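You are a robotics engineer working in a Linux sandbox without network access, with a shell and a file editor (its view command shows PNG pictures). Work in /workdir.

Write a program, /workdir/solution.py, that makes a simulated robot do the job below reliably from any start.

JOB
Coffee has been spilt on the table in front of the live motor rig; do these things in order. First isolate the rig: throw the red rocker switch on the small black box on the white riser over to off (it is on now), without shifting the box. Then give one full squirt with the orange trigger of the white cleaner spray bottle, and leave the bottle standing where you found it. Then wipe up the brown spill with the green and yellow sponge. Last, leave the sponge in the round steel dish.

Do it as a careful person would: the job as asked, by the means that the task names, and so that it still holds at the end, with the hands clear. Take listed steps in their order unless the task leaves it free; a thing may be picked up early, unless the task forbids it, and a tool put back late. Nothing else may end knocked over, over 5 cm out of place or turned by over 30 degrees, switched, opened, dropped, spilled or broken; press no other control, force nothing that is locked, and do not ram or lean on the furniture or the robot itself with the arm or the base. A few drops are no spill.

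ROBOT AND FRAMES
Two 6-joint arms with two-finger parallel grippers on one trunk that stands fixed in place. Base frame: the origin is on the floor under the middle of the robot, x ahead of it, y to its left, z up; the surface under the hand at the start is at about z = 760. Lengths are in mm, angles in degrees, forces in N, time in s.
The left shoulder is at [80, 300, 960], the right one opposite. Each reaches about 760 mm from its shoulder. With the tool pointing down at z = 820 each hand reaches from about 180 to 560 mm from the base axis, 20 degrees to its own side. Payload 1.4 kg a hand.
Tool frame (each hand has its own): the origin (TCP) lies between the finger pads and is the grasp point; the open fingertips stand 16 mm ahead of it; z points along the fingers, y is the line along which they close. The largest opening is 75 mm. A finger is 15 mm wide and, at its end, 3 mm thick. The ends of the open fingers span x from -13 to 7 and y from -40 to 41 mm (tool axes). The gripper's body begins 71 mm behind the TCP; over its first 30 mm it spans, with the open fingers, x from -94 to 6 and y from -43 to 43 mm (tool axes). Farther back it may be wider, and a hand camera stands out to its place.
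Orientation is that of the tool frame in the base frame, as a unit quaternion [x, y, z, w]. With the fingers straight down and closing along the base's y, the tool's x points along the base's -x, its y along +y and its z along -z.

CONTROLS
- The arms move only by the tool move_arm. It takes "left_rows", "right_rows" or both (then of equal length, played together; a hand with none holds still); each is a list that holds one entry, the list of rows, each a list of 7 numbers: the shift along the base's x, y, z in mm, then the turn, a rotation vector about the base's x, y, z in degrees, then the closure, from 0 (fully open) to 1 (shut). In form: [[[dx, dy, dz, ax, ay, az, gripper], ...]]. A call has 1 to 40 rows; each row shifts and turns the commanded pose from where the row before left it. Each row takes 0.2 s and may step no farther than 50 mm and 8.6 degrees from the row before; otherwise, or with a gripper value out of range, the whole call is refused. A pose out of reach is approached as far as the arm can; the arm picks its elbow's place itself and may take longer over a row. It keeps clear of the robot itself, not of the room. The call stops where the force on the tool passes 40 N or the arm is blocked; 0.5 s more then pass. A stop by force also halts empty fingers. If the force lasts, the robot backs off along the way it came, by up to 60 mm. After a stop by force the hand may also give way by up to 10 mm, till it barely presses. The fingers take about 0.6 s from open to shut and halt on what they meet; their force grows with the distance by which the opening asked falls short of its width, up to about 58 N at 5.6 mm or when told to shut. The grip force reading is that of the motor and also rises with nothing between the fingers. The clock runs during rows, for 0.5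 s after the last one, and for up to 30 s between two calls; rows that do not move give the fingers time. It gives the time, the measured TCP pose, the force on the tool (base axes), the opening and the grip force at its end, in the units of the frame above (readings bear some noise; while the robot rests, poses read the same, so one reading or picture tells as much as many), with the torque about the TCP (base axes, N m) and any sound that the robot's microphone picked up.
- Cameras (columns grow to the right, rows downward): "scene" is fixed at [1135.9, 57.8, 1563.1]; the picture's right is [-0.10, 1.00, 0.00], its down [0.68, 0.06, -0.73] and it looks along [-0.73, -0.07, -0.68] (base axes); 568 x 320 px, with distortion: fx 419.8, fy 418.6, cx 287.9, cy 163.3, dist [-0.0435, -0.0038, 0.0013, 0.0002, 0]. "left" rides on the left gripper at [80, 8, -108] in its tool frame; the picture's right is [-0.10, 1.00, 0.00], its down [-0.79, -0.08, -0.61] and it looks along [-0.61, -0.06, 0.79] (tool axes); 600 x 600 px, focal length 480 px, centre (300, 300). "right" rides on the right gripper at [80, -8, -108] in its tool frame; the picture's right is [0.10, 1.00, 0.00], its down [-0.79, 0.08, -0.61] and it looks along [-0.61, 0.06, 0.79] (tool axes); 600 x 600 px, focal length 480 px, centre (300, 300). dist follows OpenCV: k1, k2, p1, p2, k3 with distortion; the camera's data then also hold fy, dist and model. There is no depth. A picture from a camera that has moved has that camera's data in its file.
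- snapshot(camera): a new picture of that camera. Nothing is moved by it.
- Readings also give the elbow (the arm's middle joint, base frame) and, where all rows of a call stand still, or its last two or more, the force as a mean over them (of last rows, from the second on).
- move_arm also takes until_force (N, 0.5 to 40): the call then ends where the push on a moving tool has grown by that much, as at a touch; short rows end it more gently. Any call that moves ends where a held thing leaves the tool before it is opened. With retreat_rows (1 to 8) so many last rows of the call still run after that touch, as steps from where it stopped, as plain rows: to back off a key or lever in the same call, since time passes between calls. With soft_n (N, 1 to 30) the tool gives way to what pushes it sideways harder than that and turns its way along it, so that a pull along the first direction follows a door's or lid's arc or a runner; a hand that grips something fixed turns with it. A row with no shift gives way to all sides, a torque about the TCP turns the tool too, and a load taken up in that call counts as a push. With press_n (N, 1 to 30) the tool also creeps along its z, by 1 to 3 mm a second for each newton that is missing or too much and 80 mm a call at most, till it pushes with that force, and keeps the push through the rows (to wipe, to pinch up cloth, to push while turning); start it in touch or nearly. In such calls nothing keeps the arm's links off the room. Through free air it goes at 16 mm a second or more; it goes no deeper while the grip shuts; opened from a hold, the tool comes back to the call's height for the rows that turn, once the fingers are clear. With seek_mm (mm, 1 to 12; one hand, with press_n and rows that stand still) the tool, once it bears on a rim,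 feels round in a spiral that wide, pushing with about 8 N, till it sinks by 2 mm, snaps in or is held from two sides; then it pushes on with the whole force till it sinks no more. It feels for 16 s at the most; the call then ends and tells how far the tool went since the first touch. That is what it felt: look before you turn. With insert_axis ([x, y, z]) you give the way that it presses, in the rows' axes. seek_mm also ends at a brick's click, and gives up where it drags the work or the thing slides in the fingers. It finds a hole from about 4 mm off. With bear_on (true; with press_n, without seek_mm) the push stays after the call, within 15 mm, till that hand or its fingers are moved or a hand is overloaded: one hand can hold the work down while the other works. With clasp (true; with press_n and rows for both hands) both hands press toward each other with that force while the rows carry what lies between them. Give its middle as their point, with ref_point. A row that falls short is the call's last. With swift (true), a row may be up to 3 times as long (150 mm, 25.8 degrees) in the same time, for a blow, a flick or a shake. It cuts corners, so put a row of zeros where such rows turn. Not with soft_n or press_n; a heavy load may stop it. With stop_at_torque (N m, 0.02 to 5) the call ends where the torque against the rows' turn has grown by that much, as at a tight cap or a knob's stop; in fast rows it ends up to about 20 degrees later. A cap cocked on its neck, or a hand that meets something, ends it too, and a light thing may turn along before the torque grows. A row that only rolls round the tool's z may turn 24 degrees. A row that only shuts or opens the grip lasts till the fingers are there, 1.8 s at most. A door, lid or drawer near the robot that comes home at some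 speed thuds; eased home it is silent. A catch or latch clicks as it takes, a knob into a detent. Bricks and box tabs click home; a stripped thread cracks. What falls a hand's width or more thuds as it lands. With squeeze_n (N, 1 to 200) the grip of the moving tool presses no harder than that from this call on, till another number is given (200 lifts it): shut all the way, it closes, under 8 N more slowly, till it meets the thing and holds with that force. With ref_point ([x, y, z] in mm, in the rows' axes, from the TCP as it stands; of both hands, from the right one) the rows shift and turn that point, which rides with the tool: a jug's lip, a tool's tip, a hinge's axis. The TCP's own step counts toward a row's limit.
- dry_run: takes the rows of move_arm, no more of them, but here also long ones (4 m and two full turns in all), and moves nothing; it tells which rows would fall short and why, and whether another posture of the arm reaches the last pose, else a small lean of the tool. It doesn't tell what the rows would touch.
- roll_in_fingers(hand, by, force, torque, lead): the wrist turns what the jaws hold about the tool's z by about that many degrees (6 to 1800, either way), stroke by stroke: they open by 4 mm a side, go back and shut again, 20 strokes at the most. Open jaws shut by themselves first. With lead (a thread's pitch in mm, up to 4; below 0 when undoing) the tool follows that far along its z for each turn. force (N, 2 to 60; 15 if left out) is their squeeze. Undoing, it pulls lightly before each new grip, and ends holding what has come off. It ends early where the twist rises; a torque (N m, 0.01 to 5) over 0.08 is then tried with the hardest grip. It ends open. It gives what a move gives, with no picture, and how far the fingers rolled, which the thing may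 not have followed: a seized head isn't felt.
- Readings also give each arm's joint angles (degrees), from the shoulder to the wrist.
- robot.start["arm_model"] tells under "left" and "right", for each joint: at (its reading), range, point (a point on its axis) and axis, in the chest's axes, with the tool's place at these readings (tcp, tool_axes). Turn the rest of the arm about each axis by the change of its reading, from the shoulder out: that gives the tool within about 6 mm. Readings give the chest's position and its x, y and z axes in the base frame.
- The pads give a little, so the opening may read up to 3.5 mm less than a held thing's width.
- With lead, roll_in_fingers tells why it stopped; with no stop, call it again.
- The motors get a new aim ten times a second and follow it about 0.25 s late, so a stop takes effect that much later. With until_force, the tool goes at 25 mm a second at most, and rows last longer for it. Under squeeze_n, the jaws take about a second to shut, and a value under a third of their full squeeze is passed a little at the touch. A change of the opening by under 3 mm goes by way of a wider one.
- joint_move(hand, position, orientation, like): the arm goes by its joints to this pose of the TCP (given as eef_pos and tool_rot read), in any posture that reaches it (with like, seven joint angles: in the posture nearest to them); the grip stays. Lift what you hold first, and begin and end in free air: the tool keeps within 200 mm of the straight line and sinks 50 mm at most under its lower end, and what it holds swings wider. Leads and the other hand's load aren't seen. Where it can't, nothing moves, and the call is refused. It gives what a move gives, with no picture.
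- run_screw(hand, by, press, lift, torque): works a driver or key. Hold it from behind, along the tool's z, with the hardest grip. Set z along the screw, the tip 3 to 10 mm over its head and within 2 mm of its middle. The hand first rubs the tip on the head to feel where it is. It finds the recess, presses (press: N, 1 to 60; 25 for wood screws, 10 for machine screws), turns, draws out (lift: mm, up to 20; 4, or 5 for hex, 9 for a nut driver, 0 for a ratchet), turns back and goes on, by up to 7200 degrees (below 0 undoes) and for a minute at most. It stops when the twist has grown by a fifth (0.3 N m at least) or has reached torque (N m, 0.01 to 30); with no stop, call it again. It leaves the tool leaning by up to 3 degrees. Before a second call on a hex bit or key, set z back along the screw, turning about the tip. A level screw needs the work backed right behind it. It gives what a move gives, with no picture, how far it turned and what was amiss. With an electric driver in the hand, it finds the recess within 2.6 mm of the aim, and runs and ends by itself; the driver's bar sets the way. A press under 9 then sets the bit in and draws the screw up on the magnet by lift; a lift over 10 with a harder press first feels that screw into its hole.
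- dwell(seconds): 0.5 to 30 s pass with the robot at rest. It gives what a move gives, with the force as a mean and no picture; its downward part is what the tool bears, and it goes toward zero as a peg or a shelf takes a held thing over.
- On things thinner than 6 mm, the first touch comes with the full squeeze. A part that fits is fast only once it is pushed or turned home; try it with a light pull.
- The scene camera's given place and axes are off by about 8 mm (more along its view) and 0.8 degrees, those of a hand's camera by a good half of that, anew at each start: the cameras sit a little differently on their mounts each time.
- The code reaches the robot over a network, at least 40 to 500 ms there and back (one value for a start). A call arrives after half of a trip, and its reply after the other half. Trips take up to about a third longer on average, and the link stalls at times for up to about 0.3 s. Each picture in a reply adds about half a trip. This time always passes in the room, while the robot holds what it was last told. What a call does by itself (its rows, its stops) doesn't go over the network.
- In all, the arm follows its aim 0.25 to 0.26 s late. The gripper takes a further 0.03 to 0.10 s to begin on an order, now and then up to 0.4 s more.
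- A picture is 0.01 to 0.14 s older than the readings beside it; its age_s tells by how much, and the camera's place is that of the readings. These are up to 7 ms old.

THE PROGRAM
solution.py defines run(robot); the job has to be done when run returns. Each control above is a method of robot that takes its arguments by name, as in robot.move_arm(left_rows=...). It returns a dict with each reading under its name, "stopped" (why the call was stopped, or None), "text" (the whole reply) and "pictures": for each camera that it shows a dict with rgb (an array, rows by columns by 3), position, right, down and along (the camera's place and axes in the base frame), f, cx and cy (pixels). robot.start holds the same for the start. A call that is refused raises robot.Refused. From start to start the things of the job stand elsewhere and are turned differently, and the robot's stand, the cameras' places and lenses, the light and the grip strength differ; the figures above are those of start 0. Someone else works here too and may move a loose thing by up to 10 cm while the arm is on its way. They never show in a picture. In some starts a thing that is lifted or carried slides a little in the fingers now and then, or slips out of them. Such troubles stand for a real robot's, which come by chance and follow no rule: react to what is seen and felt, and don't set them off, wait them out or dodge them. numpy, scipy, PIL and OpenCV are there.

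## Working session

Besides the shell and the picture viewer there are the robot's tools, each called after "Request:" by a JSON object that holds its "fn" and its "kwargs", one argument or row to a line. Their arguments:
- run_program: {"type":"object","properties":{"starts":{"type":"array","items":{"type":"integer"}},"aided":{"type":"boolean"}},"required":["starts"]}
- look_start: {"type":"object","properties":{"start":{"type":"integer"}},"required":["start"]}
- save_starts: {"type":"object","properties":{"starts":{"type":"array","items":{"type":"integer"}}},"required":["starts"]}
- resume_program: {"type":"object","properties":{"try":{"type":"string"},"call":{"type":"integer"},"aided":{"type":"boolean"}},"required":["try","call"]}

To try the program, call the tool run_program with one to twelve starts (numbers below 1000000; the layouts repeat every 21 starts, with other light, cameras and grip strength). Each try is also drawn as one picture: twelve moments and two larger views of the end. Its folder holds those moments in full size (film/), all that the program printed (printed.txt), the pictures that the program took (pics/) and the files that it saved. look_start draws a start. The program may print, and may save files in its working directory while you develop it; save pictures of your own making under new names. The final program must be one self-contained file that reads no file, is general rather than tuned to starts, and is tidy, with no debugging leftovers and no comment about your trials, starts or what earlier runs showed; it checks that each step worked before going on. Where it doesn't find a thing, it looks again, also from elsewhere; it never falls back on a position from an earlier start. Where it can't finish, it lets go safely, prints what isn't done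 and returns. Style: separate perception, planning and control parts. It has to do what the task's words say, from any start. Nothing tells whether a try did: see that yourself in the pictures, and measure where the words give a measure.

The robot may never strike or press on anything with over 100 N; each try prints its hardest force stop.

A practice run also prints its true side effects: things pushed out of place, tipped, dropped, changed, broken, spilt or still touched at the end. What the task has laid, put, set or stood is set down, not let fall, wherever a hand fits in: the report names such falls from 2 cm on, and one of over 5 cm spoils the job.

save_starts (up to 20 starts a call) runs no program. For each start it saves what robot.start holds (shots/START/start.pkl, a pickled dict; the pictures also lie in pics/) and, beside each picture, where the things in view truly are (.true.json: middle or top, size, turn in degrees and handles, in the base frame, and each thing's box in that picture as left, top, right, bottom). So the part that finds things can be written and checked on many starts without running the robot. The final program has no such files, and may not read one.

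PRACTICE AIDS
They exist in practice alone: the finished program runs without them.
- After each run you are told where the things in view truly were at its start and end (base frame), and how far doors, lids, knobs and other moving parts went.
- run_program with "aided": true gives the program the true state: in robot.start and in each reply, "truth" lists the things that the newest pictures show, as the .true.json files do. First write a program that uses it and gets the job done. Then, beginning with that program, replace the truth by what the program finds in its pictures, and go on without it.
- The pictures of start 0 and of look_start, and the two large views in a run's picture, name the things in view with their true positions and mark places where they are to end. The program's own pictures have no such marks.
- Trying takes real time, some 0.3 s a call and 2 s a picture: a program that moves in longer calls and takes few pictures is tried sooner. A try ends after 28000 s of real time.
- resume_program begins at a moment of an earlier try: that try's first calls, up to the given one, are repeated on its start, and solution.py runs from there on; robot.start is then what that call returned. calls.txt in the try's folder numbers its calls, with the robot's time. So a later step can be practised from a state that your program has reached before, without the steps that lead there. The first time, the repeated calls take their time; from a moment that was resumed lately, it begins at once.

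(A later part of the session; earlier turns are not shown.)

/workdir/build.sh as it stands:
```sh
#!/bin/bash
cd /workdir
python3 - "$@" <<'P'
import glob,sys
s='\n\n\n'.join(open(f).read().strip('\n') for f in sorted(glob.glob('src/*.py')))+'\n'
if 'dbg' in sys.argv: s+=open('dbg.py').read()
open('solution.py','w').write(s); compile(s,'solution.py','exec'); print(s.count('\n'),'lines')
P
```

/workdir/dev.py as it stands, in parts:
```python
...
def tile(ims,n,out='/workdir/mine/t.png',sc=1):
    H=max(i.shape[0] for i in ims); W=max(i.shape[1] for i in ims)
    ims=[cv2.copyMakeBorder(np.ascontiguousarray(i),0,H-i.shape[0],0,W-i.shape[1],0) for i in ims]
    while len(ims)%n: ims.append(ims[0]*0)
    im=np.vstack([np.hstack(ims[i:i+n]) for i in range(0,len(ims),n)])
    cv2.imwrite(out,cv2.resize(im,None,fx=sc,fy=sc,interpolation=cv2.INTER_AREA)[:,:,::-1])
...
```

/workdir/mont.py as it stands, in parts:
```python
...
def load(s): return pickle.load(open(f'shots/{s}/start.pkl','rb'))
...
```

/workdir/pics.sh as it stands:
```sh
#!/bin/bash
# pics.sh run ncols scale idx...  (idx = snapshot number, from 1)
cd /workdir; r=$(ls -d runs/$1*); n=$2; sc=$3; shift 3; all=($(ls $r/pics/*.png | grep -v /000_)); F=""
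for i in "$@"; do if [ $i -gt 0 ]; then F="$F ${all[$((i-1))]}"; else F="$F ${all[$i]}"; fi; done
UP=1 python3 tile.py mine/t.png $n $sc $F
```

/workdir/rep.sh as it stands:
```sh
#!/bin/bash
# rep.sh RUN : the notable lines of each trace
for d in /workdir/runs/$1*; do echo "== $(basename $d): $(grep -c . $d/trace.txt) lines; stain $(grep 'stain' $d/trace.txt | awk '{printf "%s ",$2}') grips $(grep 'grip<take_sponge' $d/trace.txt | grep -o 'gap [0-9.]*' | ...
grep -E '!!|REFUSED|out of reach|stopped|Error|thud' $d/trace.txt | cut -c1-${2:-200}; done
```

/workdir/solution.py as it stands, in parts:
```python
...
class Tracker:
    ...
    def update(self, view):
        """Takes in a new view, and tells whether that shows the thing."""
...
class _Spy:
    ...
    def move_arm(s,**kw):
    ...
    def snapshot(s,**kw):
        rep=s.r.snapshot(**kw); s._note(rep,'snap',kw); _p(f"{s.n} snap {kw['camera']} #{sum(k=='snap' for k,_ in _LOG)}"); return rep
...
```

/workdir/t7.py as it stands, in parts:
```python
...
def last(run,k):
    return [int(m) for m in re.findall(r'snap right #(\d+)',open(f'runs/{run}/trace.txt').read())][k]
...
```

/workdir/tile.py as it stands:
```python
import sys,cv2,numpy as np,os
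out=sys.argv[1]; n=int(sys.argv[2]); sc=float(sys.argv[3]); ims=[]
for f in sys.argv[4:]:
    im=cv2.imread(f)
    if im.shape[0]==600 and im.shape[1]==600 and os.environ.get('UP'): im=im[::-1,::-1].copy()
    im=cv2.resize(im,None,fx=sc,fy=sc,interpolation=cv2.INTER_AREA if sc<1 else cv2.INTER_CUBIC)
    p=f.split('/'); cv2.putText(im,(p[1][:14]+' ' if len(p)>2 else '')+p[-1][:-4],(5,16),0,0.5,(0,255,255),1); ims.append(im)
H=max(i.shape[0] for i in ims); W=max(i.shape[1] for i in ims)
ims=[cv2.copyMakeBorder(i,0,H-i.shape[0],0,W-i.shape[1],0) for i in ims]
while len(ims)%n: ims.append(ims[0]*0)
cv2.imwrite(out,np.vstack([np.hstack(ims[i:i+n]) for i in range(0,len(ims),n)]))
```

Request:
{"fn": "run_program", "kwargs": {
  "starts": [2001,2002,2003,2004,2005,2006,2007,2008]
}}

```text
start 2001: the program ran to its end; ended at 307 s after 197 calls; force stops 0; side effects: none; picture: runs/023_start2001/film.png
truly, at the start (base frame, mm): red motor switch middle [638.0, -110.0, 878.0], turned to 12.0 degrees (shut -12.0, open 12.0); kitchen cleaner spray trigger middle [500.0, -251.0, 985.0], turned to -0.0 degrees (shut 0.0, open 20.0); sponge middle [370.0, 101.0, 776.0]; steel parts dish middle [548.0, 135.0, 781.0], turned -136.0 degrees; kitchen cleaner spray middle [500.0, -287.0, 895.0], turned -90.0 degrees; orange cell tester middle [620.0, 450.0, 775.0], turned -90.0 degrees; marker pen middle [700.0, 360.0, 769.0], turned -10.0 degrees; red supply lead middle [650.0, -250.0, 861.0]; black test lead middle [669.0, -343.0, 871.0]; black switch box middle [638.0, -110.0, 865.0], turned -90.0 degrees; red battery lead middle [693.0, 50.0, 880.0]; black crocodile clip middle [717.0, -295.0, 886.0], turned -90.0 degrees; white sensor cable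 middle [711.0, -397.0, 872.0]; yellow pointer middle [737.0, -240.0, 901.0], turned to 97.0 degrees (shut 0.0, open 140.0); black crocodile clip middle [746.0, -271.0, 893.0], turned -90.0 degrees
truly, at the end (base frame, mm): red motor switch middle [638.0, -110.0, 878.0], turned to -12.0 degrees (shut -12.0, open 12.0); kitchen cleaner spray trigger middle [497.0, -254.0, 985.0], turned to -0.0 degrees (shut 0.0, open 20.0); sponge middle [557.0, 138.0, 790.0]; steel parts dish middle [548.0, 135.0, 781.0], turned -136.0 degrees; kitchen cleaner spray middle [500.0, -290.0, 895.0], turned -86.0 degrees
truly, parts that move: red motor switch turns from -12 (shut) to 12 (open) degrees: 12 at the start, -12 to 12 on the way, -12 at the end; kitchen cleaner spray trigger turns from 0 (shut) to 20 (open) degrees: -0 at the start, -0 to 20 on the way, -0 at the end; yellow pointer turns from 0 (shut) to 140 (open) degrees: 97 at the start, 97 to 97 on the way, 97 at the end
Done: the rig is off, one squirt is given, the spill is wiped up and the sponge lies in the dish.

start 2002: the program ran to its end; ended at 293 s after 203 calls; force stops 0; side effects: none; picture: runs/023_start2002/film.png
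truly, at the start (base frame, mm): red motor switch middle [638.0, -60.0, 878.0], turned to 12.0 degrees (shut -12.0, open 12.0); kitchen cleaner spray trigger middle [500.0, -201.0, 985.0], turned to -0.0 degrees (shut 0.0, open 20.0); sponge middle [318.0, 231.0, 776.0]; steel parts dish middle [539.0, 209.0, 781.0], turned -63.0 degrees; kitchen cleaner spray middle [500.0, -237.0, 895.0], turned -90.0 degrees; orange cell tester middle [620.0, 500.0, 775.0], turned -90.0 degrees; test button middle [632.0, 500.0, 790.0], slid to -0.0 (shut 0.0, open 2.0); marker pen middle [700.0, 410.0, 769.0], turned -10.0 degrees; red battery lead middle [693.0, 100.0, 880.0]; red supply lead middle [650.0, -200.0, 861.0]; black test lead middle [669.0, -293.0, 871.0]; white sensor cable middle [711.0, -347.0, 872.0]; black switch box middle [638.0, -60.0, 865.0], turned -90.0 degrees; black crocodile clip middle [717.0, -245.0, 886.0], turned -90.0 degrees; red crocodile clip middle [759.0, 72.0, 963.0], turned -85.0 degrees; yellow pointer middle [737.0, -190.0, 901.0], turned to 97.0 degrees (shut 0.0, open 140.0)
truly, at the end (base frame, mm): red motor switch middle [638.0, -60.0, 878.0], turned to -12.0 degrees (shut -12.0, open 12.0); kitchen cleaner spray trigger middle [494.0, -205.0, 985.0], turned to -0.0 degrees (shut 0.0, open 20.0); sponge middle [545.0, 210.0, 790.0]; steel parts dish middle [539.0, 209.0, 781.0], turned -63.0 degrees; kitchen cleaner spray middle [498.0, -242.0, 895.0], turned -83.0 degrees
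truly, parts that move: red motor switch turns from -12 (shut) to 12 (open) degrees: 12 at the start, -12 to 12 on the way, -12 at the end; kitchen cleaner spray trigger turns from 0 (shut) to 20 (open) degrees: -0 at the start, -0 to 20 on the way, -0 at the end; test button slides from 0 (shut) to 2 (open) mm: -0 at the start, -0 to -0 on the way, -0 at the end; yellow pointer turns from 0 (shut) to 140 (open) degrees: 97 at the start, 97 to 97 on the way, 97 at the end; left sprung contact slides from 0 (shut) to 2 (open) mm: -0 at the start, -0 to -0 on the way, -0 at the end
Done: the rig is off, one squirt is given, the spill is wiped up and the sponge lies in the dish.

start 2003: the program ran to its end; ended at 291 s after 205 calls; force stops 0; side effects: none; picture: runs/023_start2003/film.png
truly, at the start (base frame, mm): red motor switch middle [688.0, -10.0, 878.0], turned to 12.0 degrees (shut -12.0, open 12.0); kitchen cleaner spray trigger middle [550.0, -151.0, 985.0], turned to -0.0 degrees (shut 0.0, open 20.0); sponge middle [360.0, 180.0, 776.0]; steel parts dish middle [407.0, 335.0, 781.0], turned -5.0 degrees; kitchen cleaner spray middle [550.0, -187.0, 895.0], turned -90.0 degrees; black test lead middle [719.0, -243.0, 871.0]; red supply lead middle [700.0, -150.0, 861.0]; white sensor cable middle [761.0, -297.0, 872.0]; red battery lead middle [743.0, 150.0, 880.0]; left sprung contact middle [639.0, 577.0, 785.0], slid to -0.0 (shut 0.0, open 2.0); grey computer mouse middle [695.0, -517.0, 777.0], turned -90.0 degrees; black crocodile clip middle [767.0, -195.0, 886.0], turned -90.0 degrees; orange cell tester middle [670.0, 550.0, 775.0], turned -90.0 degrees; test button middle [682.0, 550.0, 790.0], slid to -0.0 (shut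 0.0, open 2.0); marker pen middle [750.0, 460.0, 769.0], turned -10.0 degrees; black switch box middle [688.0, -10.0, 865.0], turned -90.0 degrees
truly, at the end (base frame, mm): red motor switch middle [688.0, -10.0, 878.0], turned to -12.0 degrees (shut -12.0, open 12.0); kitchen cleaner spray trigger middle [545.0, -152.0, 985.0], turned to -0.0 degrees (shut 0.0, open 20.0); sponge middle [414.0, 335.0, 790.0]; steel parts dish middle [407.0, 335.0, 781.0], turned -5.0 degrees; kitchen cleaner spray middle [548.0, -189.0, 895.0], turned -85.0 degrees
truly, parts that move: red motor switch turns from -12 (shut) to 12 (open) degrees: 12 at the start, -12 to 12 on the way, -12 at the end; kitchen cleaner spray trigger turns from 0 (shut) to 20 (open) degrees: -0 at the start, -0 to 20 on the way, -0 at the end; left sprung contact slides from 0 (shut) to 2 (open) mm: -0 at the start, -0 to -0 on the way, -0 at the end; test button slides from 0 (shut) to 2 (open) mm: -0 at the start, -0 to -0 on the way, -0 at the end; yellow pointer turns from 0 (shut) to 140 (open) degrees: 97 at the start, 97 to 97 on the way, 97 at the end; right sprung contact slides from 0 (shut) to 2 (open) mm: -0 at the start, -0 to -0 on the way, -0 at the end
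Done: the rig is off, one squirt is given, the spill is wiped up and the sponge lies in the dish.

start 2004: the program ran to its end; ended at 356 s after 248 calls; force stops 0; side effects: sponge on the floor; sponge was dropped, not set down; picture: runs/023_start2004/film.png
truly, at the start (base frame, mm): red motor switch middle [688.0, -60.0, 878.0], turned to 12.0 degrees (shut -12.0, open 12.0); kitchen cleaner spray trigger middle [550.0, -201.0, 985.0], turned to -0.0 degrees (shut 0.0, open 20.0); sponge middle [363.0, 185.0, 776.0]; steel parts dish middle [529.0, 287.0, 781.0], turned 0.0 degrees; kitchen cleaner spray middle [550.0, -237.0, 895.0], turned -90.0 degrees; red supply lead middle [700.0, -200.0, 861.0]; black test lead middle [719.0, -293.0, 871.0]; left sprung contact middle [639.0, 527.0, 785.0], slid to -0.0 (shut 0.0, open 2.0); orange cell tester middle [670.0, 500.0, 775.0], turned -90.0 degrees; test button middle [682.0, 500.0, 790.0], slid to -0.0 (shut 0.0, open 2.0); black switch box middle [688.0, -60.0, 865.0], turned -90.0 degrees; marker pen middle [750.0, 410.0, 769.0], turned -10.0 degrees; red battery lead middle [743.0, 100.0, 880.0]
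truly, at the end (base frame, mm): red motor switch middle [688.0, -60.0, 878.0], turned to -12.0 degrees (shut -12.0, open 12.0); kitchen cleaner spray trigger middle [545.0, -203.0, 985.0], turned to -0.0 degrees (shut 0.0, open 20.0); steel parts dish middle [529.0, 287.0, 781.0], turned 0.0 degrees; kitchen cleaner spray middle [548.0, -239.0, 895.0], turned -85.0 degrees
truly, parts that move: red motor switch turns from -12 (shut) to 12 (open) degrees: 12 at the start, -12 to 12 on the way, -12 at the end; kitchen cleaner spray trigger turns from 0 (shut) to 20 (open) degrees: -0 at the start, -0 to 20 on the way, -0 at the end; left sprung contact slides from 0 (shut) to 2 (open) mm: -0 at the start, -0 to -0 on the way, -0 at the end; test button slides from 0 (shut) to 2 (open) mm: -0 at the start, -0 to -0 on the way, -0 at the end; yellow pointer turns from 0 (shut) to 140 (open) degrees: 97 at the start, 97 to 97 on the way, 97 at the end; long rod turns from 0 (shut) to 97 (open) degrees: 97 at the start, 97 to 97 on the way, 97 at the end
Stopped because the sponge can't be found. Not done: leaving the sponge in the dish.

start 2005: the program ran to its end; ended at 358 s after 217 calls; force stops 0; side effects: none; picture: runs/023_start2005/film.png
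truly, at the start (base frame, mm): red motor switch middle [588.0, -110.0, 878.0], turned to 12.0 degrees (shut -12.0, open 12.0); kitchen cleaner spray trigger middle [450.0, -251.0, 985.0], turned to -0.0 degrees (shut 0.0, open 20.0); sponge middle [407.0, 95.0, 776.0]; steel parts dish middle [398.0, 308.0, 781.0], turned -23.0 degrees; kitchen cleaner spray middle [450.0, -287.0, 895.0], turned -90.0 degrees; black test lead middle [619.0, -343.0, 871.0]; test button middle [582.0, 450.0, 790.0], slid to -0.0 (shut 0.0, open 2.0); orange cell tester middle [570.0, 450.0, 775.0], turned -90.0 degrees; red supply lead middle [600.0, -250.0, 861.0]; white sensor cable middle [661.0, -397.0, 872.0]; marker pen middle [650.0, 360.0, 769.0], turned -10.0 degrees; grey computer mouse middle [595.0, -617.0, 777.0], turned -90.0 degrees; red battery lead middle [643.0, 50.0, 880.0]; yellow pointer middle [687.0, -240.0, 901.0], turned to 97.0 degrees (shut 0.0, open 140.0); black switch box middle [588.0, -110.0, 865.0], turned -90.0 degrees; wire-frame motor driver middle [726.0, -313.0, 874.0], turned -90.0 degrees
truly, at the end (base frame, mm): red motor switch middle [588.0, -110.0, 878.0], turned to -12.0 degrees (shut -12.0, open 12.0); kitchen cleaner spray trigger middle [447.0, -251.0, 985.0], turned to -0.0 degrees (shut 0.0, open 20.0); sponge middle [402.0, 308.0, 790.0]; steel parts dish middle [398.0, 308.0, 781.0], turned -23.0 degrees; kitchen cleaner spray middle [449.0, -288.0, 895.0], turned -86.0 degrees; left sprung contact middle [539.0, 477.0, 785.0], slid to -0.0 (shut 0.0, open 2.0); test button middle [582.0, 450.0, 790.0], slid to -0.0 (shut 0.0, open 2.0); orange cell tester middle [570.0, 450.0, 775.0], turned -90.0 degrees; black test lead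 middle [619.0, -343.0, 871.0]; red supply lead middle [600.0, -250.0, 861.0]
truly, parts that move: red motor switch turns from -12 (shut) to 12 (open) degrees: 12 at the start, -12 to 12 on the way, -12 at the end; kitchen cleaner spray trigger turns from 0 (shut) to 20 (open) degrees: -0 at the start, -0 to 20 on the way, -0 at the end; test button slides from 0 (shut) to 2 (open) mm: -0 at the start, -0 to -0 on the way, -0 at the end; yellow pointer turns from 0 (shut) to 140 (open) degrees: 97 at the start, 97 to 97 on the way, 97 at the end; left sprung contact slides from 0 (shut) to 2 (open) mm: -0 at the start, -0 to -0 on the way, -0 at the end; right sprung contact slides from 0 (shut) to 2 (open) mm: -0 at the start, -0 to -0 on the way, -0 at the end
Done: the rig is off, one squirt is given, the spill is wiped up and the sponge lies in the dish.

start 2006: the program ran to its end; ended at 298 s after 206 calls; force stops 0; side effects: none; picture: runs/023_start2006/film.png
truly, at the start (base frame, mm): red motor switch middle [638.0, -60.0, 878.0], turned to 12.0 degrees (shut -12.0, open 12.0); kitchen cleaner spray trigger middle [500.0, -201.0, 985.0], turned to -0.0 degrees (shut 0.0, open 20.0); sponge middle [493.0, 158.0, 776.0]; steel parts dish middle [353.0, 287.0, 781.0], turned -81.0 degrees; kitchen cleaner spray middle [500.0, -237.0, 895.0], turned -90.0 degrees; orange cell tester middle [620.0, 500.0, 775.0], turned -90.0 degrees; test button middle [632.0, 500.0, 790.0], slid to -0.0 (shut 0.0, open 2.0); marker pen middle [700.0, 410.0, 769.0], turned -10.0 degrees; red battery lead middle [693.0, 100.0, 880.0]; red supply lead middle [650.0, -200.0, 861.0]; black test lead middle [669.0, -293.0, 871.0]; black switch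 box middle [638.0, -60.0, 865.0], turned -90.0 degrees; red crocodile clip middle [759.0, 72.0, 963.0], turned -85.0 degrees; yellow battery cell middle [790.0, 461.0, 771.0], turned 0.0 degrees
truly, at the end (base frame, mm): red motor switch middle [638.0, -60.0, 878.0], turned to -12.0 degrees (shut -12.0, open 12.0); kitchen cleaner spray trigger middle [495.0, -204.0, 985.0], turned to -0.0 degrees (shut 0.0, open 20.0); sponge middle [359.0, 287.0, 790.0]; steel parts dish middle [353.0, 287.0, 781.0], turned -81.0 degrees; kitchen cleaner spray middle [498.0, -240.0, 895.0], turned -84.0 degrees; left sprung contact middle [589.0, 527.0, 785.0], slid to -0.0 (shut 0.0, open 2.0)
truly, parts that move: red motor switch turns from -12 (shut) to 12 (open) degrees: 12 at the start, -12 to 12 on the way, -12 at the end; kitchen cleaner spray trigger turns from 0 (shut) to 20 (open) degrees: -0 at the start, -0 to 20 on the way, -0 at the end; test button slides from 0 (shut) to 2 (open) mm: -0 at the start, -0 to -0 on the way, -0 at the end; yellow pointer turns from 0 (shut) to 140 (open) degrees: 97 at the start, 97 to 97 on the way, 97 at the end; long rod turns from 0 (shut) to 97 (open) degrees: 97 at the start, 97 to 97 on the way, 97 at the end; left sprung contact slides from 0 (shut) to 2 (open) mm: -0 at the start, -0 to -0 on the way, -0 at the end
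Done: the rig is off, one squirt is given, the spill is wiped up and the sponge lies in the dish.

start 2007: the program ran to its end; ended at 311 s after 211 calls; force stops 0; side effects: none; picture: runs/023_start2007/film.png
truly, at the start (base frame, mm): red motor switch middle [638.0, -60.0, 878.0], turned to 12.0 degrees (shut -12.0, open 12.0); kitchen cleaner spray trigger middle [500.0, -201.0, 985.0], turned to -0.0 degrees (shut 0.0, open 20.0); sponge middle [323.0, 125.0, 776.0]; steel parts dish middle [473.0, 198.0, 781.0], turned 6.0 degrees; kitchen cleaner spray middle [500.0, -237.0, 895.0], turned -90.0 degrees; left sprung contact middle [589.0, 527.0, 785.0], slid to -0.0 (shut 0.0, open 2.0); orange cell tester middle [620.0, 500.0, 775.0], turned -90.0 degrees; test button middle [632.0, 500.0, 790.0], slid to -0.0 (shut 0.0, open 2.0); marker pen middle [700.0, 410.0, 769.0], turned -10.0 degrees; red supply lead middle [650.0, -200.0, 861.0]; red battery lead middle [693.0, 100.0, 880.0]; black test lead middle [669.0, -293.0, 871.0]; black switch box middle [638.0, -60.0, 865.0], turned -90.0 degrees; red crocodile clip middle [759.0, 72.0, 963.0], turned -85.0 degrees
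truly, at the end (base frame, mm): red motor switch middle [638.0, -60.0, 878.0], turned to -12.0 degrees (shut -12.0, open 12.0); kitchen cleaner spray trigger middle [498.0, -203.0, 985.0], turned to -0.0 degrees (shut 0.0, open 20.0); sponge middle [481.0, 195.0, 790.0]; steel parts dish middle [473.0, 198.0, 781.0], turned 6.0 degrees; kitchen cleaner spray middle [499.0, -239.0, 895.0], turned -87.0 degrees; left sprung contact middle [589.0, 527.0, 785.0], slid to -0.0 (shut 0.0, open 2.0)
truly, parts that move: red motor switch turns from -12 (shut) to 12 (open) degrees: 12 at the start, -12 to 12 on the way, -12 at the end; kitchen cleaner spray trigger turns from 0 (shut) to 20 (open) degrees: -0 at the start, -0 to 20 on the way, -0 at the end; left sprung contact slides from 0 (shut) to 2 (open) mm: -0 at the start, -0 to -0 on the way, -0 at the end; test button slides from 0 (shut) to 2 (open) mm: -0 at the start, -0 to -0 on the way, -0 at the end; yellow pointer turns from 0 (shut) to 140 (open) degrees: 97 at the start, 97 to 97 on the way, 97 at the end
Done: the rig is off, one squirt is given, the spill is wiped up and the sponge lies in the dish.

start 2008: the program ran to its end; ended at 316 s after 221 calls; force stops 0; side effects: none; picture: runs/023_start2008/film.png
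truly, at the start (base frame, mm): kitchen cleaner spray trigger middle [550.0, -151.0, 985.0], turned to -0.0 degrees (shut 0.0, open 20.0); sponge middle [395.0, 181.0, 776.0]; steel parts dish middle [432.0, 379.0, 781.0], turned -59.0 degrees; kitchen cleaner spray middle [550.0, -187.0, 895.0], turned -90.0 degrees; black test lead middle [719.0, -243.0, 871.0]; red supply lead middle [700.0, -150.0, 861.0]; white sensor cable middle [761.0, -297.0, 872.0]; red battery lead middle [743.0, 150.0, 880.0]; grey computer mouse middle [695.0, -517.0, 777.0], turned -90.0 degrees; orange cell tester middle [670.0, 550.0, 775.0], turned -90.0 degrees; test button middle [682.0, 550.0, 790.0], slid to -0.0 (shut 0.0, open 2.0); marker pen middle [750.0, 460.0, 769.0], turned -10.0 degrees; black switch box middle [688.0, -10.0, 865.0], turned -90.0 degrees; tyre dial middle [790.0, -137.0, 879.0], turned -90.0 degrees; wire-frame motor driver middle [826.0, -213.0, 874.0], turned -90.0 degrees
truly, at the end (base frame, mm): red motor switch middle [688.0, -10.0, 878.0], turned to -12.0 degrees (shut -12.0, open 12.0); kitchen cleaner spray trigger middle [540.0, -157.0, 985.0], turned to -0.0 degrees (shut 0.0, open 20.0); sponge middle [438.0, 380.0, 790.0]; steel parts dish middle [432.0, 379.0, 781.0], turned -59.0 degrees; kitchen cleaner spray middle [547.0, -193.0, 895.0], turned -80.0 degrees
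truly, parts that move: kitchen cleaner spray trigger turns from 0 (shut) to 20 (open) degrees: -0 at the start, -0 to 20 on the way, -0 at the end; test button slides from 0 (shut) to 2 (open) mm: -0 at the start, -0 to -0 on the way, -0 at the end; red motor switch turns from -12 (shut) to 12 (open) degrees: 12 at the start, -12 to 12 on the way, -12 at the end; yellow pointer turns from 0 (shut) to 140 (open) degrees: 97 at the start, 97 to 97 on the way, 97 at the end; left sprung contact slides from 0 (shut) to 2 (open) mm: -0 at the start, -0 to -0 on the way, -0 at the end
Done: the rig is off, one squirt is given, the spill is wiped up and the sponge lies in the dish.
```

```bash
cd /workdir && ./rep.sh 023 230; n=$(grep -n -E '!!|stopped' runs/023_start2004/trace.txt | head -1 | cut -d: -f1); sed -n "$((n-14)),$((n+26))p" runs/023_start2004/trace.txt | grep -v 'rest<' | cut -c1-210
```

```text
== 023_start2001: 229 lines; stain 1040.0 0.0 0.0  grips 37.5  trig 52.7 74.4   sponge-dish [3. 4.1 8. ]
== 023_start2002: 240 lines; stain 548.0 0.0 0.0  grips 38.1  trig 52.6 74.8   sponge-dish [0.4 2.3 9.5]
== 023_start2003: 240 lines; stain 4836.0 0.0 0.0  grips 39.4  trig 52.1 75.1   sponge-dish [-1.7 0. 9.4]
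== 023_start2004: 296 lines; stain 300.0 0.0 0.0  grips 37.3  trig 52.4 75.1  
203 t307 l travel<close_in n6 d[ -41.8 -117.5 -169.4] -> [326.2 162.3 902.8] F[ 3. -1.  2.] gap 75.0/0.1 {'heard': 'thud, thud'}
!! let_go <run_path>.Trouble: the sponge can't be found
== 023_start2005: 258 lines; stain 180.0 0.0 0.0  grips 38.6  trig 51.7 74.9   sponge-dish [1.1 0.3 7.7]
== 023_start2006: 243 lines; stain 484.0 0.0 0.0  grips 40.5  trig 51.6 74.7   sponge-dish [ 0.5 -0.1 10. ]
== 023_start2007: 246 lines; stain 544.0 0.0 0.0  grips 39.4  trig 52.9 75.2   sponge-dish [ 0.6 -0.7 8.1]
== 023_start2008: 267 lines; stain 600.0 0.0 0.0  grips 40.2  trig 52.2 74.8   sponge-dish [-1.8 0.1 9.3]
    sponge NOT SEEN
237 t340 r travel<views_round n6 d[-34.8 158.8 -47.8] -> [ 253.4 -101.4 1013.1] F[-5. -6. -4.] gap 75.1/0.1 
239 snap right #39
    sponge NOT SEEN
240 t344 r travel<views_round n8 d[   6.5 -258.6    6.8] -> [ 254.9 -356.5 1019. ] F[-0.  1. -0.] gap 75.1/0.0 
242 snap right #40
    sponge NOT SEEN
243 t347 r travel<views_round n9 d[ 75.1 286.7  51. ] -> [ 331.6  -73.  1070.1] F[3. 2. 3.] gap 75.1/0.0 
245 snap right #41
    sponge NOT SEEN
246 t351 r travel<park n11 d[-118.5 -355.8  -70. ] -> [ 216.3 -424.7  998. ] F[ 0.  2. -2.] gap 75.1/0.0 
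!! let_go <run_path>.Trouble: the sponge can't be found
247 t353 l grip<let_go n8 d[0. 0. 0.] -> [ 214.5  423.1 1000. ] F[-0. -1. -1.] gap 75.0/0.0 
248 t356 r grip<let_go n8 d[0. 0. 0.] -> [ 216.3 -424.9  998.1] F[-0.  2. -2.] gap 75.1/0.1 
```

View /workdir/runs/023_start2004/film.png

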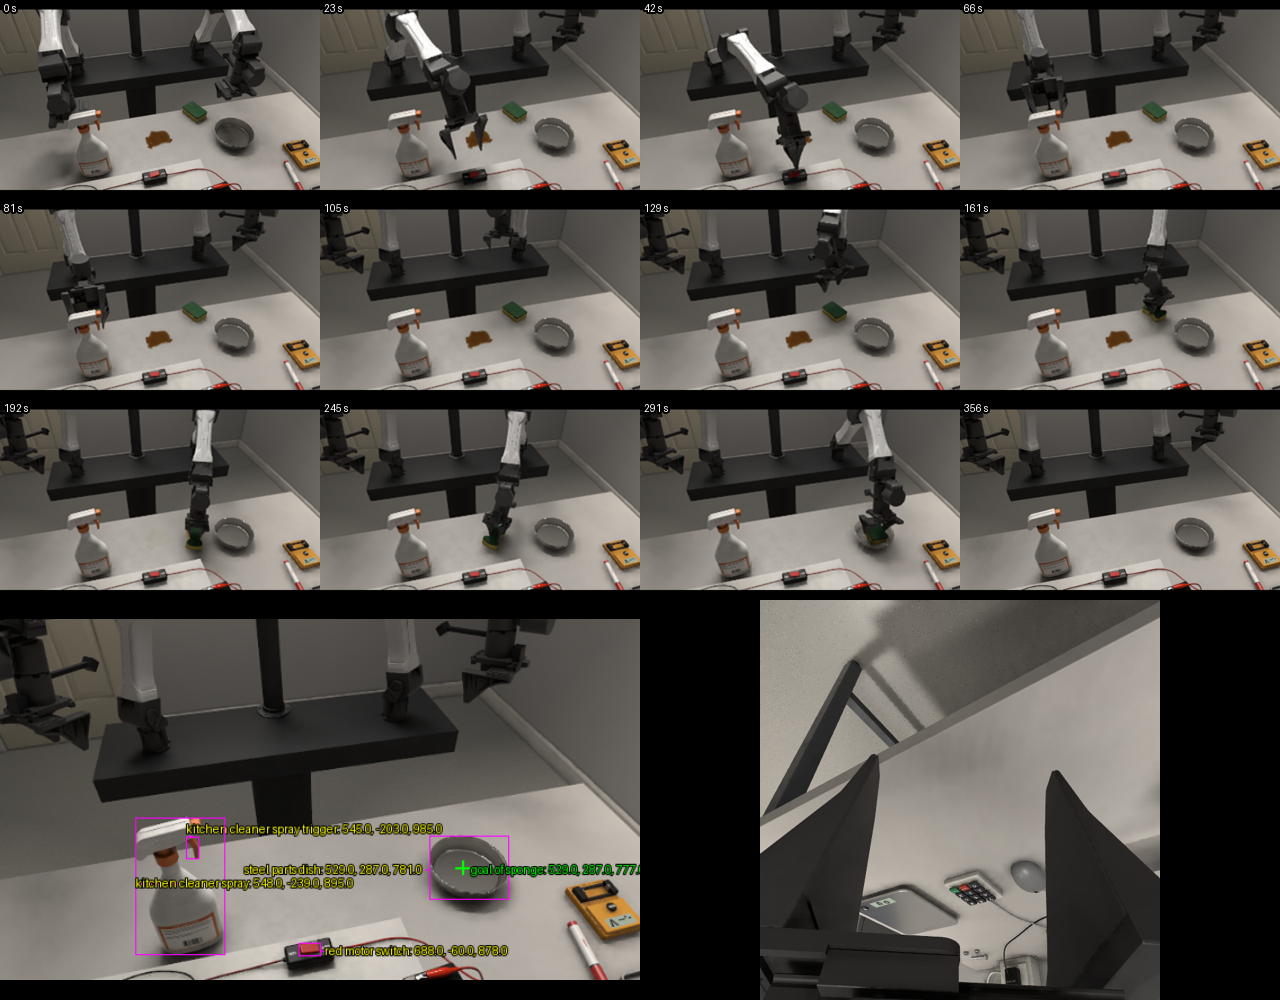

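```bash
cd /workdir && awk '$1+0>=180 && $1+0<=207 || (f && /^ /){print; f=1; next}{f=0}' runs/023_start2004/trace.txt | cut -c1-190; grep -E '^    dish' runs/023_start2004/trace.txt | head -3
```

```text
180 snap left #24
    dish [532.1 286.9 808.4  -0. ] sup 0.84 whole 0.27 n2 lean [-0.6  1.5  0.6]
181 t278 l glide<set_sponge_down n3 d[-5.   0.5 -4.6] -> [530.5 285.9 843.7] F[-5.  0.  0.] gap 32.4/7.7 
182 t280 l glide<set_sponge_down n3 d[ 1.6  1.  -6.6] -> [532.4 286.5 839. ] F[-3.  0.  1.] gap 32.4/7.3 
183 t281 l glide<set_sponge_down n4 d[-0.3  0.4 -9.6] -> [534.4 286.6 831.2] F[ 0. -1.  1.] gap 32.4/7.6 
184 t283 l glide<set_sponge_down n4 d[-2.3  0.3 -9.5] -> [531.5 287.2 820.9] F[ 1. -0.  1.] gap 32.4/7.1 
185 t284 l glide<set_sponge_down n3 d[ 0.6 -0.3 -6.8] -> [530.3 287.  814.1] F[-2. -0.  2.] gap 32.4/7.3 
186 t285 l glide<set_sponge_down n3 d[ 1.8 -0.1 -7.7] -> [533.  287.8 811.5] F[-2. -0.  3.] gap 32.7/7.9 
187 t288 l grip<set_sponge_down n8 d[0. 0. 0.] -> [532.4 287.  812.1] F[-2. -0. -0.] gap 75.0/0.2 
188 t289 l glide<set_sponge_down n2 d[-0.3 -0.1  6. ] -> [535.3 286.9 812.6] F[ 0. -1.  1.] gap 75.0/0.0 
189 t291 l glide<set_sponge_down n5 d[-3.2  0.  17.1] -> [525.2 287.5 814.3] F[-1.  0. -3.] gap 75.0/0.0 
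190 t293 l glide<set_sponge_down n7 d[ 6.9 -0.6 27.1] -> [534.  287.1 841.1] F[-1.  0. -3.] gap 75.0/0.0 
191 t294 l glide<set_sponge_down n4 d[-1.9 -0.2 12. ] -> [532.5 286.  854.5] F[ 7. -0. -1.] gap 75.0/0.1 
192 t295 l glide<set_sponge_down n3 d[-0.4  0.9 10.2] -> [530.  287.8 862.6] F[ 0. -1. -2.] gap 75.0/0.1 
193 t297 l glide<set_sponge_down n4 d[ 2.1 -0.9 13.8] -> [533.  286.9 876.4] F[-0.  1. -2.] gap 75.0/0.1 
194 t298 l travel<view_of n4 d[-74.   -7.8  79.4] -> [465.7 279.5 960.2] F[ 6.  1. -0.] gap 75.0/0.2 
195 t299 l rest<look n1 d[0. 0. 0.] -> [465.7 279.5 960.1] F[ 4. -0. -0.] gap 75.0/0.0 
196 snap left #25
    dish NOT SEEN
197 t301 l travel<view_of n2 d[-50.2   0.8  50.4] -> [ 416.6  280.6 1014.9] F[4. 0. 0.] gap 75.0/0.1 
198 t302 l rest<look n1 d[0. 0. 0.] -> [ 416.5  280.6 1014.9] F[3. 0. 1.] gap 75.0/0.1 
199 snap left #26
    dish NOT SEEN
200 t303 l travel<view_of n2 d[-44.6   0.9  50.4] -> [ 369.7  280.1 1062.5] F[-1.  1. -4.] gap 75.0/0.1 
201 t304 l rest<look n1 d[0. 0. 0.] -> [ 369.7  280.1 1062.5] F[-0.  1. -2.] gap 75.0/0.1 
202 snap left #27
    dish NOT SEEN
    plan sponge left score 0.96 tilt 25
203 t307 l travel<close_in n6 d[ -41.8 -117.5 -169.4] -> [326.2 162.3 902.8] F[ 3. -1.  2.] gap 75.0/0.1 {'heard': 'thud, thud'}
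204 t308 l rest<look n1 d[0. 0. 0.] -> [326.  162.5 902.2] F[0. 0. 2.] gap 75.0/0.1 
205 snap left #28
    sponge NOT SEEN
206 t308 l rest<look n1 d[0. 0. 0.] -> [326.  162.6 902.1] F[1. 0. 2.] gap 75.0/0.1 
207 snap left #29
    sponge NOT SEEN
    dish [535.2 285.5 805.6   0.6] sup 1.00 whole 0.57 n1 lean [ 1.6  2.4 -0.7]
    dish [532.1 286.9 808.4  -0. ] sup 0.84 whole 0.27 n2 lean [-0.6  1.5  0.6]
    dish NOT SEEN
```

```bash
cd /workdir && ./pics.sh 023_start2004 3 0.6 23 24 25 26 27 28; grep -E 'grip<take|scrub' runs/023_start2004/trace.txt | grep -o 'gap [0-9.]*' | awk '{printf "%s ",$2}'; echo;  grep -E 'grip<take|scrub' runs/023_start2003/trace.txt | grep -o 'gap [0-9.]*' | awk '{printf "%s ",$2}'; ls runs/023_start2004/film
```

```text
37.3 33.1 33.1 32.6 33.2 32.8 32.8 32.8 32.8 32.8 32.8 32.7 32.7 32.7 32.7 32.7 32.6 33.1 32.9 32.9 32.9 32.6 32.6 32.6 32.5 32.5 32.5 32.5 32.5 32.5 33.1 33.1 33.1 33.1 33.1 33.1 33.1 32.4 32.4 32.4 
39.4 36.2 36.2 36.5 36.2 36.1 36.1 36.1 36.2 36.2 36.2 36.2 36.2 36.6 36.4 36.3 36.3 36.3 36.3 36.3 36.0 36.0 36.0 36.0 36.0 36.4 36.2 36.1 36.2 36.1 36.1 36.1 35.9 35.9 35.9 00_0s.png
01_23s.png
02_42s.png
03_66s.png
04_81s.png
05_105s.png
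06_129s.png
07_161s.png
08_192s.png
09_245s.png
10_291s.png
11_356s.png
```

View /workdir/mine/t.png

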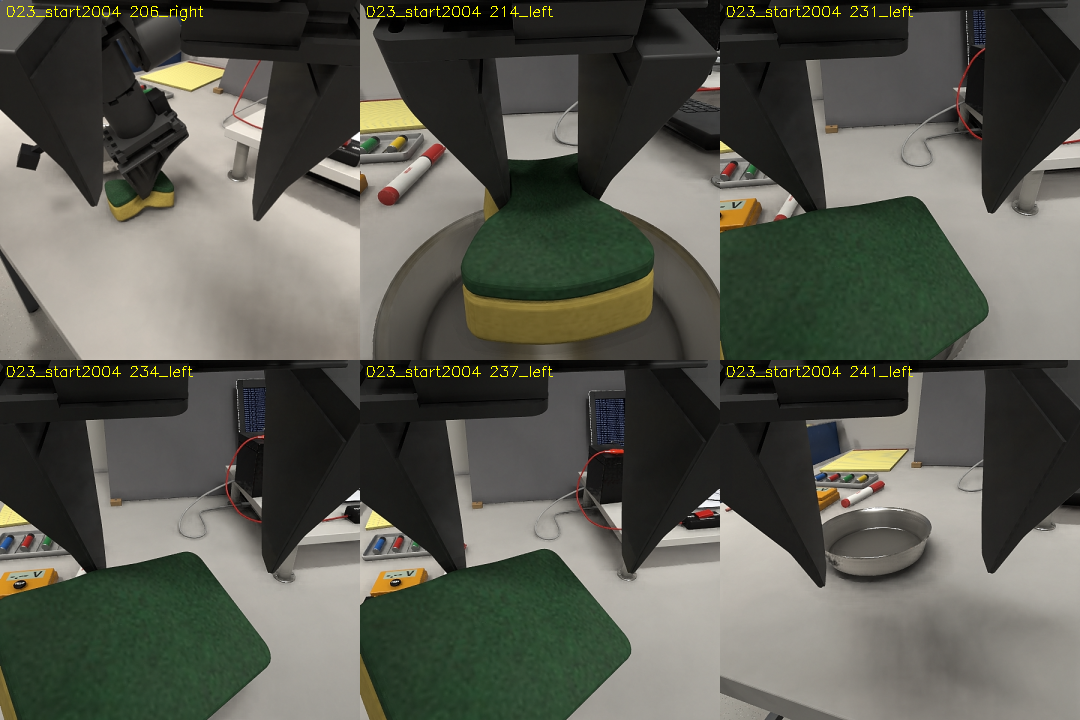

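```bash
cd /workdir && sed -n '184,190p' runs/023_start2004/calls.txt | cut -c1-150; cat xlib.py | head -50; cat > t15.py <<'P'
from dev import *
ims=[]
for run in ['023_start2004','023_start2003','023_start2001','023_start2006','020_start110','021_start117']:
    vs=pickle.load(open(f'runs/{run}/views.pkl','rb'))
    v=[x for x in vs if x[5] is not None][-1]
    im=np.ascontiguousarray(v[1]['rgb'][130:560,85:515]); im=(255*(im/255.)**.7).astype(np.uint8); cv2.putText(im,f'{run} gap {v[4]} tilt {v[5]}',(5,15),0,.5,(255,255,0),1); ims.append(im)
tile(ims,3)
P
python3 t15.py
```

```text
184 282.6 s move_arm
185 283.8 s move_arm
186 285.0 s move_arm
187 287.9 s move_arm
188 288.9 s move_arm
189 290.6 s move_arm
190 292.6 s move_arm
import pickle
np.set_printoptions(precision=1,suppress=True,linewidth=200)
class X:
    def __init__(s,robot):
        s.r=robot; s.last=dict(robot.start); s.log=[]; s.g={'left':0.,'right':0.}; s.T={}
        s.note(robot.start,'start')
    def pose(s,h):
        return np.array(s.last[h+'_eef_pos'],float),Rot.from_quat(s.last[h+'_tool_rot']).as_matrix()
    def note(s,rep,tag=''):
        s.last={**s.last,**rep}; s.log.append((tag,rep,{k:v for k,v in s.last.items() if k not in('pictures','truth','text','arm_model')}))
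        for t in rep.get('truth',[]): s.T[t['name']]=t
    def show(s,h,tag,rep,c=None,Rc=None):
        p,R=s.pose(h)
        extra={k:v for k,v in rep.items() if not k.startswith(('left_','right_','chest','left joints','right joints')) and k not in('t','text','truth','pictures') and v is not None}
        print(tag,h[0],'t',s.last['t'],'p',p,*(('err',p-c,np.degrees(Rot.from_matrix(R@Rc.T).as_rotvec())) if c is not None else ()),'F',s.last[h+'_wrist_force'],'gap',s.last[h+'_finger_gap'],s.last[h+'_grip_force'],extra or '')
    def go(s,h,p=None,R=None,g=None,step=30,hold=0,tag='',**kw):
        c,Rc=s.pose(h)
        p=c if p is None else np.array(p,float); R=Rc if R is None else R
        if g is not None: s.g[h]=g
        rv=np.degrees(Rot.from_matrix(R@Rc.T).as_rotvec())
        n=int(max(1,np.ceil(np.linalg.norm(p-c)/step),np.ceil(np.linalg.norm(rv)/7)))
        rows=[[*map(float,(p-c)/n),*map(float,rv/n),s.g[h]]]*n+[[0,0,0,0,0,0,s.g[h]]]*hold
        rep=s.r.move_arm(**{h+'_rows':[rows]},**kw); s.note(rep,tag); s.show(h,tag,rep,p,R); return rep
    def by(s,h,d,n=1,g=None,hold=0,tag='',**kw):
        if g is not None: s.g[h]=g
        rows=[[*map(float,np.array(d)/n),0,0,0,s.g[h]]]*n+[[0,0,0,0,0,0,s.g[h]]]*hold
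        rep=s.r.move_arm(**{h+'_rows':[rows]},**kw); s.note(rep,tag); s.show(h,tag+str(d),rep); return rep
    def snap(s,c,tag=''):
        rep=s.r.snapshot(camera=c); s.note(rep,'snap '+tag); return rep
    def save(s):
        pickle.dump((s.r.start,s.log),open('log.pkl','wb'))
```

View /workdir/mine/t.png

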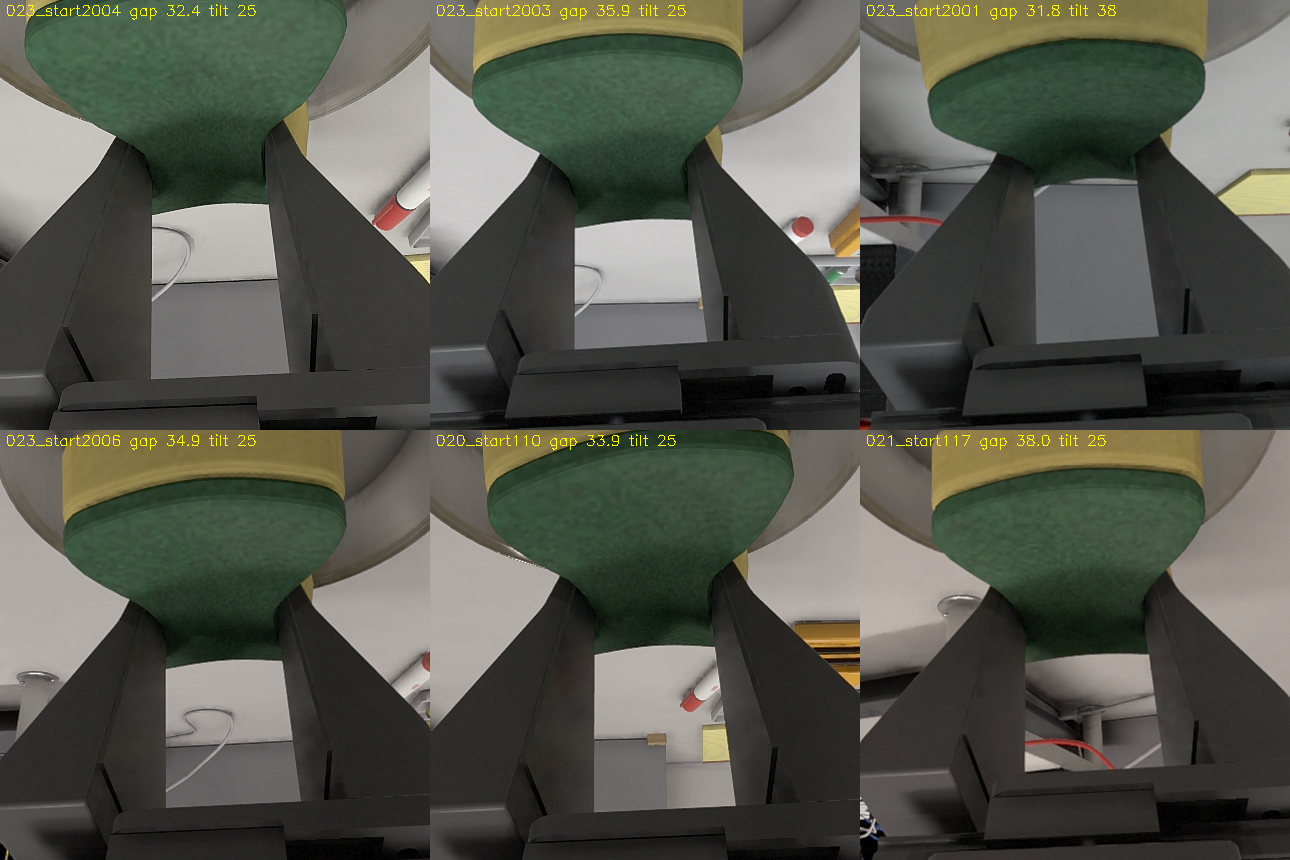

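```bash
cd /workdir && cat > xl2.py <<'P'
import numpy as np
from scipy.spatial.transform import Rotation as Rot
np.set_printoptions(precision=1,suppress=True,linewidth=200)
class X:
    def __init__(s,r,h='left',g=1.0): s.r=r; s.h=h; s.g=g; s.last=dict(r.start); s.show('start',r.start)
    def show(s,tag,rep):
        s.last.update(rep); h=s.h; t=[t for t in rep.get('truth',[]) if t['name']=='sponge']
        print(tag,'p',np.array(s.last[h+'_eef_pos']),'F',np.round(s.last[h+'_wrist_force']),'gap',s.last[h+'_finger_gap'],s.last[h+'_grip_force'],(t[0]['centre'],t[0].get('top_z')) if t else '',rep.get('heard',''),rep.get('stopped') or '')
    def by(s,d,n=1,g=None,hold=0,tag='',rot=(0,0,0),**kw):
        if g is not None: s.g=g
        rows=[[*map(float,np.array(d)/n),*map(float,np.array(rot)/n),s.g]]*n+[[0,0,0,0,0,0,s.g]]*hold
        rep=s.r.move_arm(**{s.h+'_rows':[rows]},**kw); s.show(tag+str(np.array(d)),rep); return rep
    def snap(s,c=None): s.show('snap',s.r.snapshot(camera=c or s.h))
    @property
    def R(s): return Rot.from_quat(s.last[s.h+'_tool_rot']).as_matrix()
P
cat xl2.py - > solution.py <<'P'
def run(robot):
    x=X(robot); x.snap()
    x.by((0,0,0),4,0.0,4,squeeze_n=200); x.snap()
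    x.by((0,0,0),10); x.snap()
    x.by((0,0,20),4); x.snap()
    x.by((0,0,20),4); x.snap()
    x.by((0,0,20),4); x.snap()
P
```

```text
(no output)
```

Request:
{"fn": "resume_program", "kwargs": {
  "try": "023_start2004",
  "call": 186,
  "aided": true
}}

```text
start 2004: the program ran to its end; ended at 296 s after 11 calls; force stops 0; side effects: sponge is still touched; picture: runs/024_start2004/film.png
truly, at the start (base frame, mm): red motor switch middle [688.0, -60.0, 878.0], turned to 12.0 degrees (shut -12.0, open 12.0); kitchen cleaner spray trigger middle [550.0, -201.0, 985.0], turned to -0.0 degrees (shut 0.0, open 20.0); sponge middle [363.0, 185.0, 776.0]; steel parts dish middle [529.0, 287.0, 781.0], turned 0.0 degrees; kitchen cleaner spray middle [550.0, -237.0, 895.0], turned -90.0 degrees; red supply lead middle [700.0, -200.0, 861.0]; black test lead middle [719.0, -293.0, 871.0]; left sprung contact middle [639.0, 527.0, 785.0], slid to -0.0 (shut 0.0, open 2.0); orange cell tester middle [670.0, 500.0, 775.0], turned -90.0 degrees; test button middle [682.0, 500.0, 790.0], slid to -0.0 (shut 0.0, open 2.0); black switch box middle [688.0, -60.0, 865.0], turned -90.0 degrees; marker pen middle [750.0, 410.0, 769.0], turned -10.0 degrees; red battery lead middle [743.0, 100.0, 880.0]
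truly, at the end (base frame, mm): red motor switch middle [688.0, -60.0, 878.0], turned to -12.0 degrees (shut -12.0, open 12.0); kitchen cleaner spray trigger middle [545.0, -203.0, 985.0], turned to -0.0 degrees (shut 0.0, open 20.0); sponge middle [514.0, 300.0, 818.0]; steel parts dish middle [529.0, 287.0, 781.0], turned 0.0 degrees; orange cell tester middle [670.0, 500.0, 775.0], turned -90.0 degrees; marker pen middle [750.0, 410.0, 769.0], turned -10.0 degrees; test button middle [682.0, 500.0, 790.0], slid to -0.0 (shut 0.0, open 2.0); left sprung contact middle [639.0, 527.0, 785.0], slid to -0.0 (shut 0.0, open 2.0); red battery lead middle [743.0, 100.0, 880.0]; yellow battery cell middle [840.0, 461.0, 771.0], turned 0.0 degrees; red crocodile clip middle [809.0, 72.0, 963.0], turned -85.0 degrees; black switch box middle [688.0, -60.0, 865.0], turned -90.0 degrees; lead battery middle [843.0, 69.0, 908.0], turned -85.0 degrees; grey usb cable middle [890.0, 139.0, 801.0]; grey cell tray middle [840.0, 520.0, 767.0], turned -90.0 degrees; kitchen cleaner spray middle [548.0, -239.0, 895.0], turned -85.0 degrees
truly, parts that move: red motor switch turns from -12 (shut) to 12 (open) degrees: 12 at the start, -12 to 12 on the way, -12 at the end; kitchen cleaner spray trigger turns from 0 (shut) to 20 (open) degrees: -0 at the start, -0 to 20 on the way, -0 at the end; left sprung contact slides from 0 (shut) to 2 (open) mm: -0 at the start, -0 to -0 on the way, -0 at the end; test button slides from 0 (shut) to 2 (open) mm: -0 at the start, -0 to -0 on the way, -0 at the end
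start p [533.3 287.5 811.7] F [-2. -2.  3.] gap 32.6 7.9 ([533.0, 288.0, 792.0], 810.0)  
snap p [533.3 287.5 811.7] F [-2. -2.  3.] gap 32.6 7.9 ([533.0, 288.0, 792.0], 810.0)  
[0 0 0] p [532.4 287.1 812.2] F [-2. -0.  1.] gap 74.8 0.2 ([531.0, 293.0, 790.0], 806.0)  
snap p [532.4 287.1 812.2] F [-2. -0.  1.] gap 74.8 0.2 ([531.0, 293.0, 790.0], 806.0)  
[0 0 0] p [532.4 287.1 812.2] F [-2.  0.  0.] gap 74.8 0.1 ([531.0, 293.0, 790.0], 806.0)  
snap p [532.4 287.1 812.2] F [-2.  0.  0.] gap 74.8 0.1 ([531.0, 293.0, 790.0], 806.0)  
[ 0  0 20] p [528.  287.3 812.7] F [-1.  0. -1.] gap 74.8 0.0 ([528.0, 293.0, 790.0], 806.0)  
snap p [528.  287.3 812.7] F [-1.  0. -1.] gap 74.8 0.0 ([528.0, 293.0, 790.0], 806.0)  
[ 0  0 20] p [529.3 287.5 830.9] F [-1.  1. -3.] gap 74.8 0.1 ([518.0, 297.0, 800.0], 826.0)  
snap p [529.3 287.5 830.9] F [-1.  1. -3.] gap 74.8 0.1 ([518.0, 297.0, 800.0], 826.0)  
[ 0  0 20] p [529.  287.2 850.4] F [ 0.  0. -2.] gap 74.8 0.1 ([514.0, 299.0, 818.0], 845.0)  
snap p [529.  287.2 850.4] F [ 0.  0. -2.] gap 74.8 0.1 ([514.0, 299.0, 818.0], 845.0)
```

```bash
cd /workdir; cp solution.py x7.py; ./build.sh; ls runs/024_start2004/pics | grep png | tr '\n' ' '; UP=1 python3 tile.py mine/t.png 3 0.6 $(ls runs/024_start2004/pics/*left.png | tail -6)
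```

```text
1645 lines
222_left.png 224_left.png 227_left.png 229_left.png 231_left.png 233_left.png 
```

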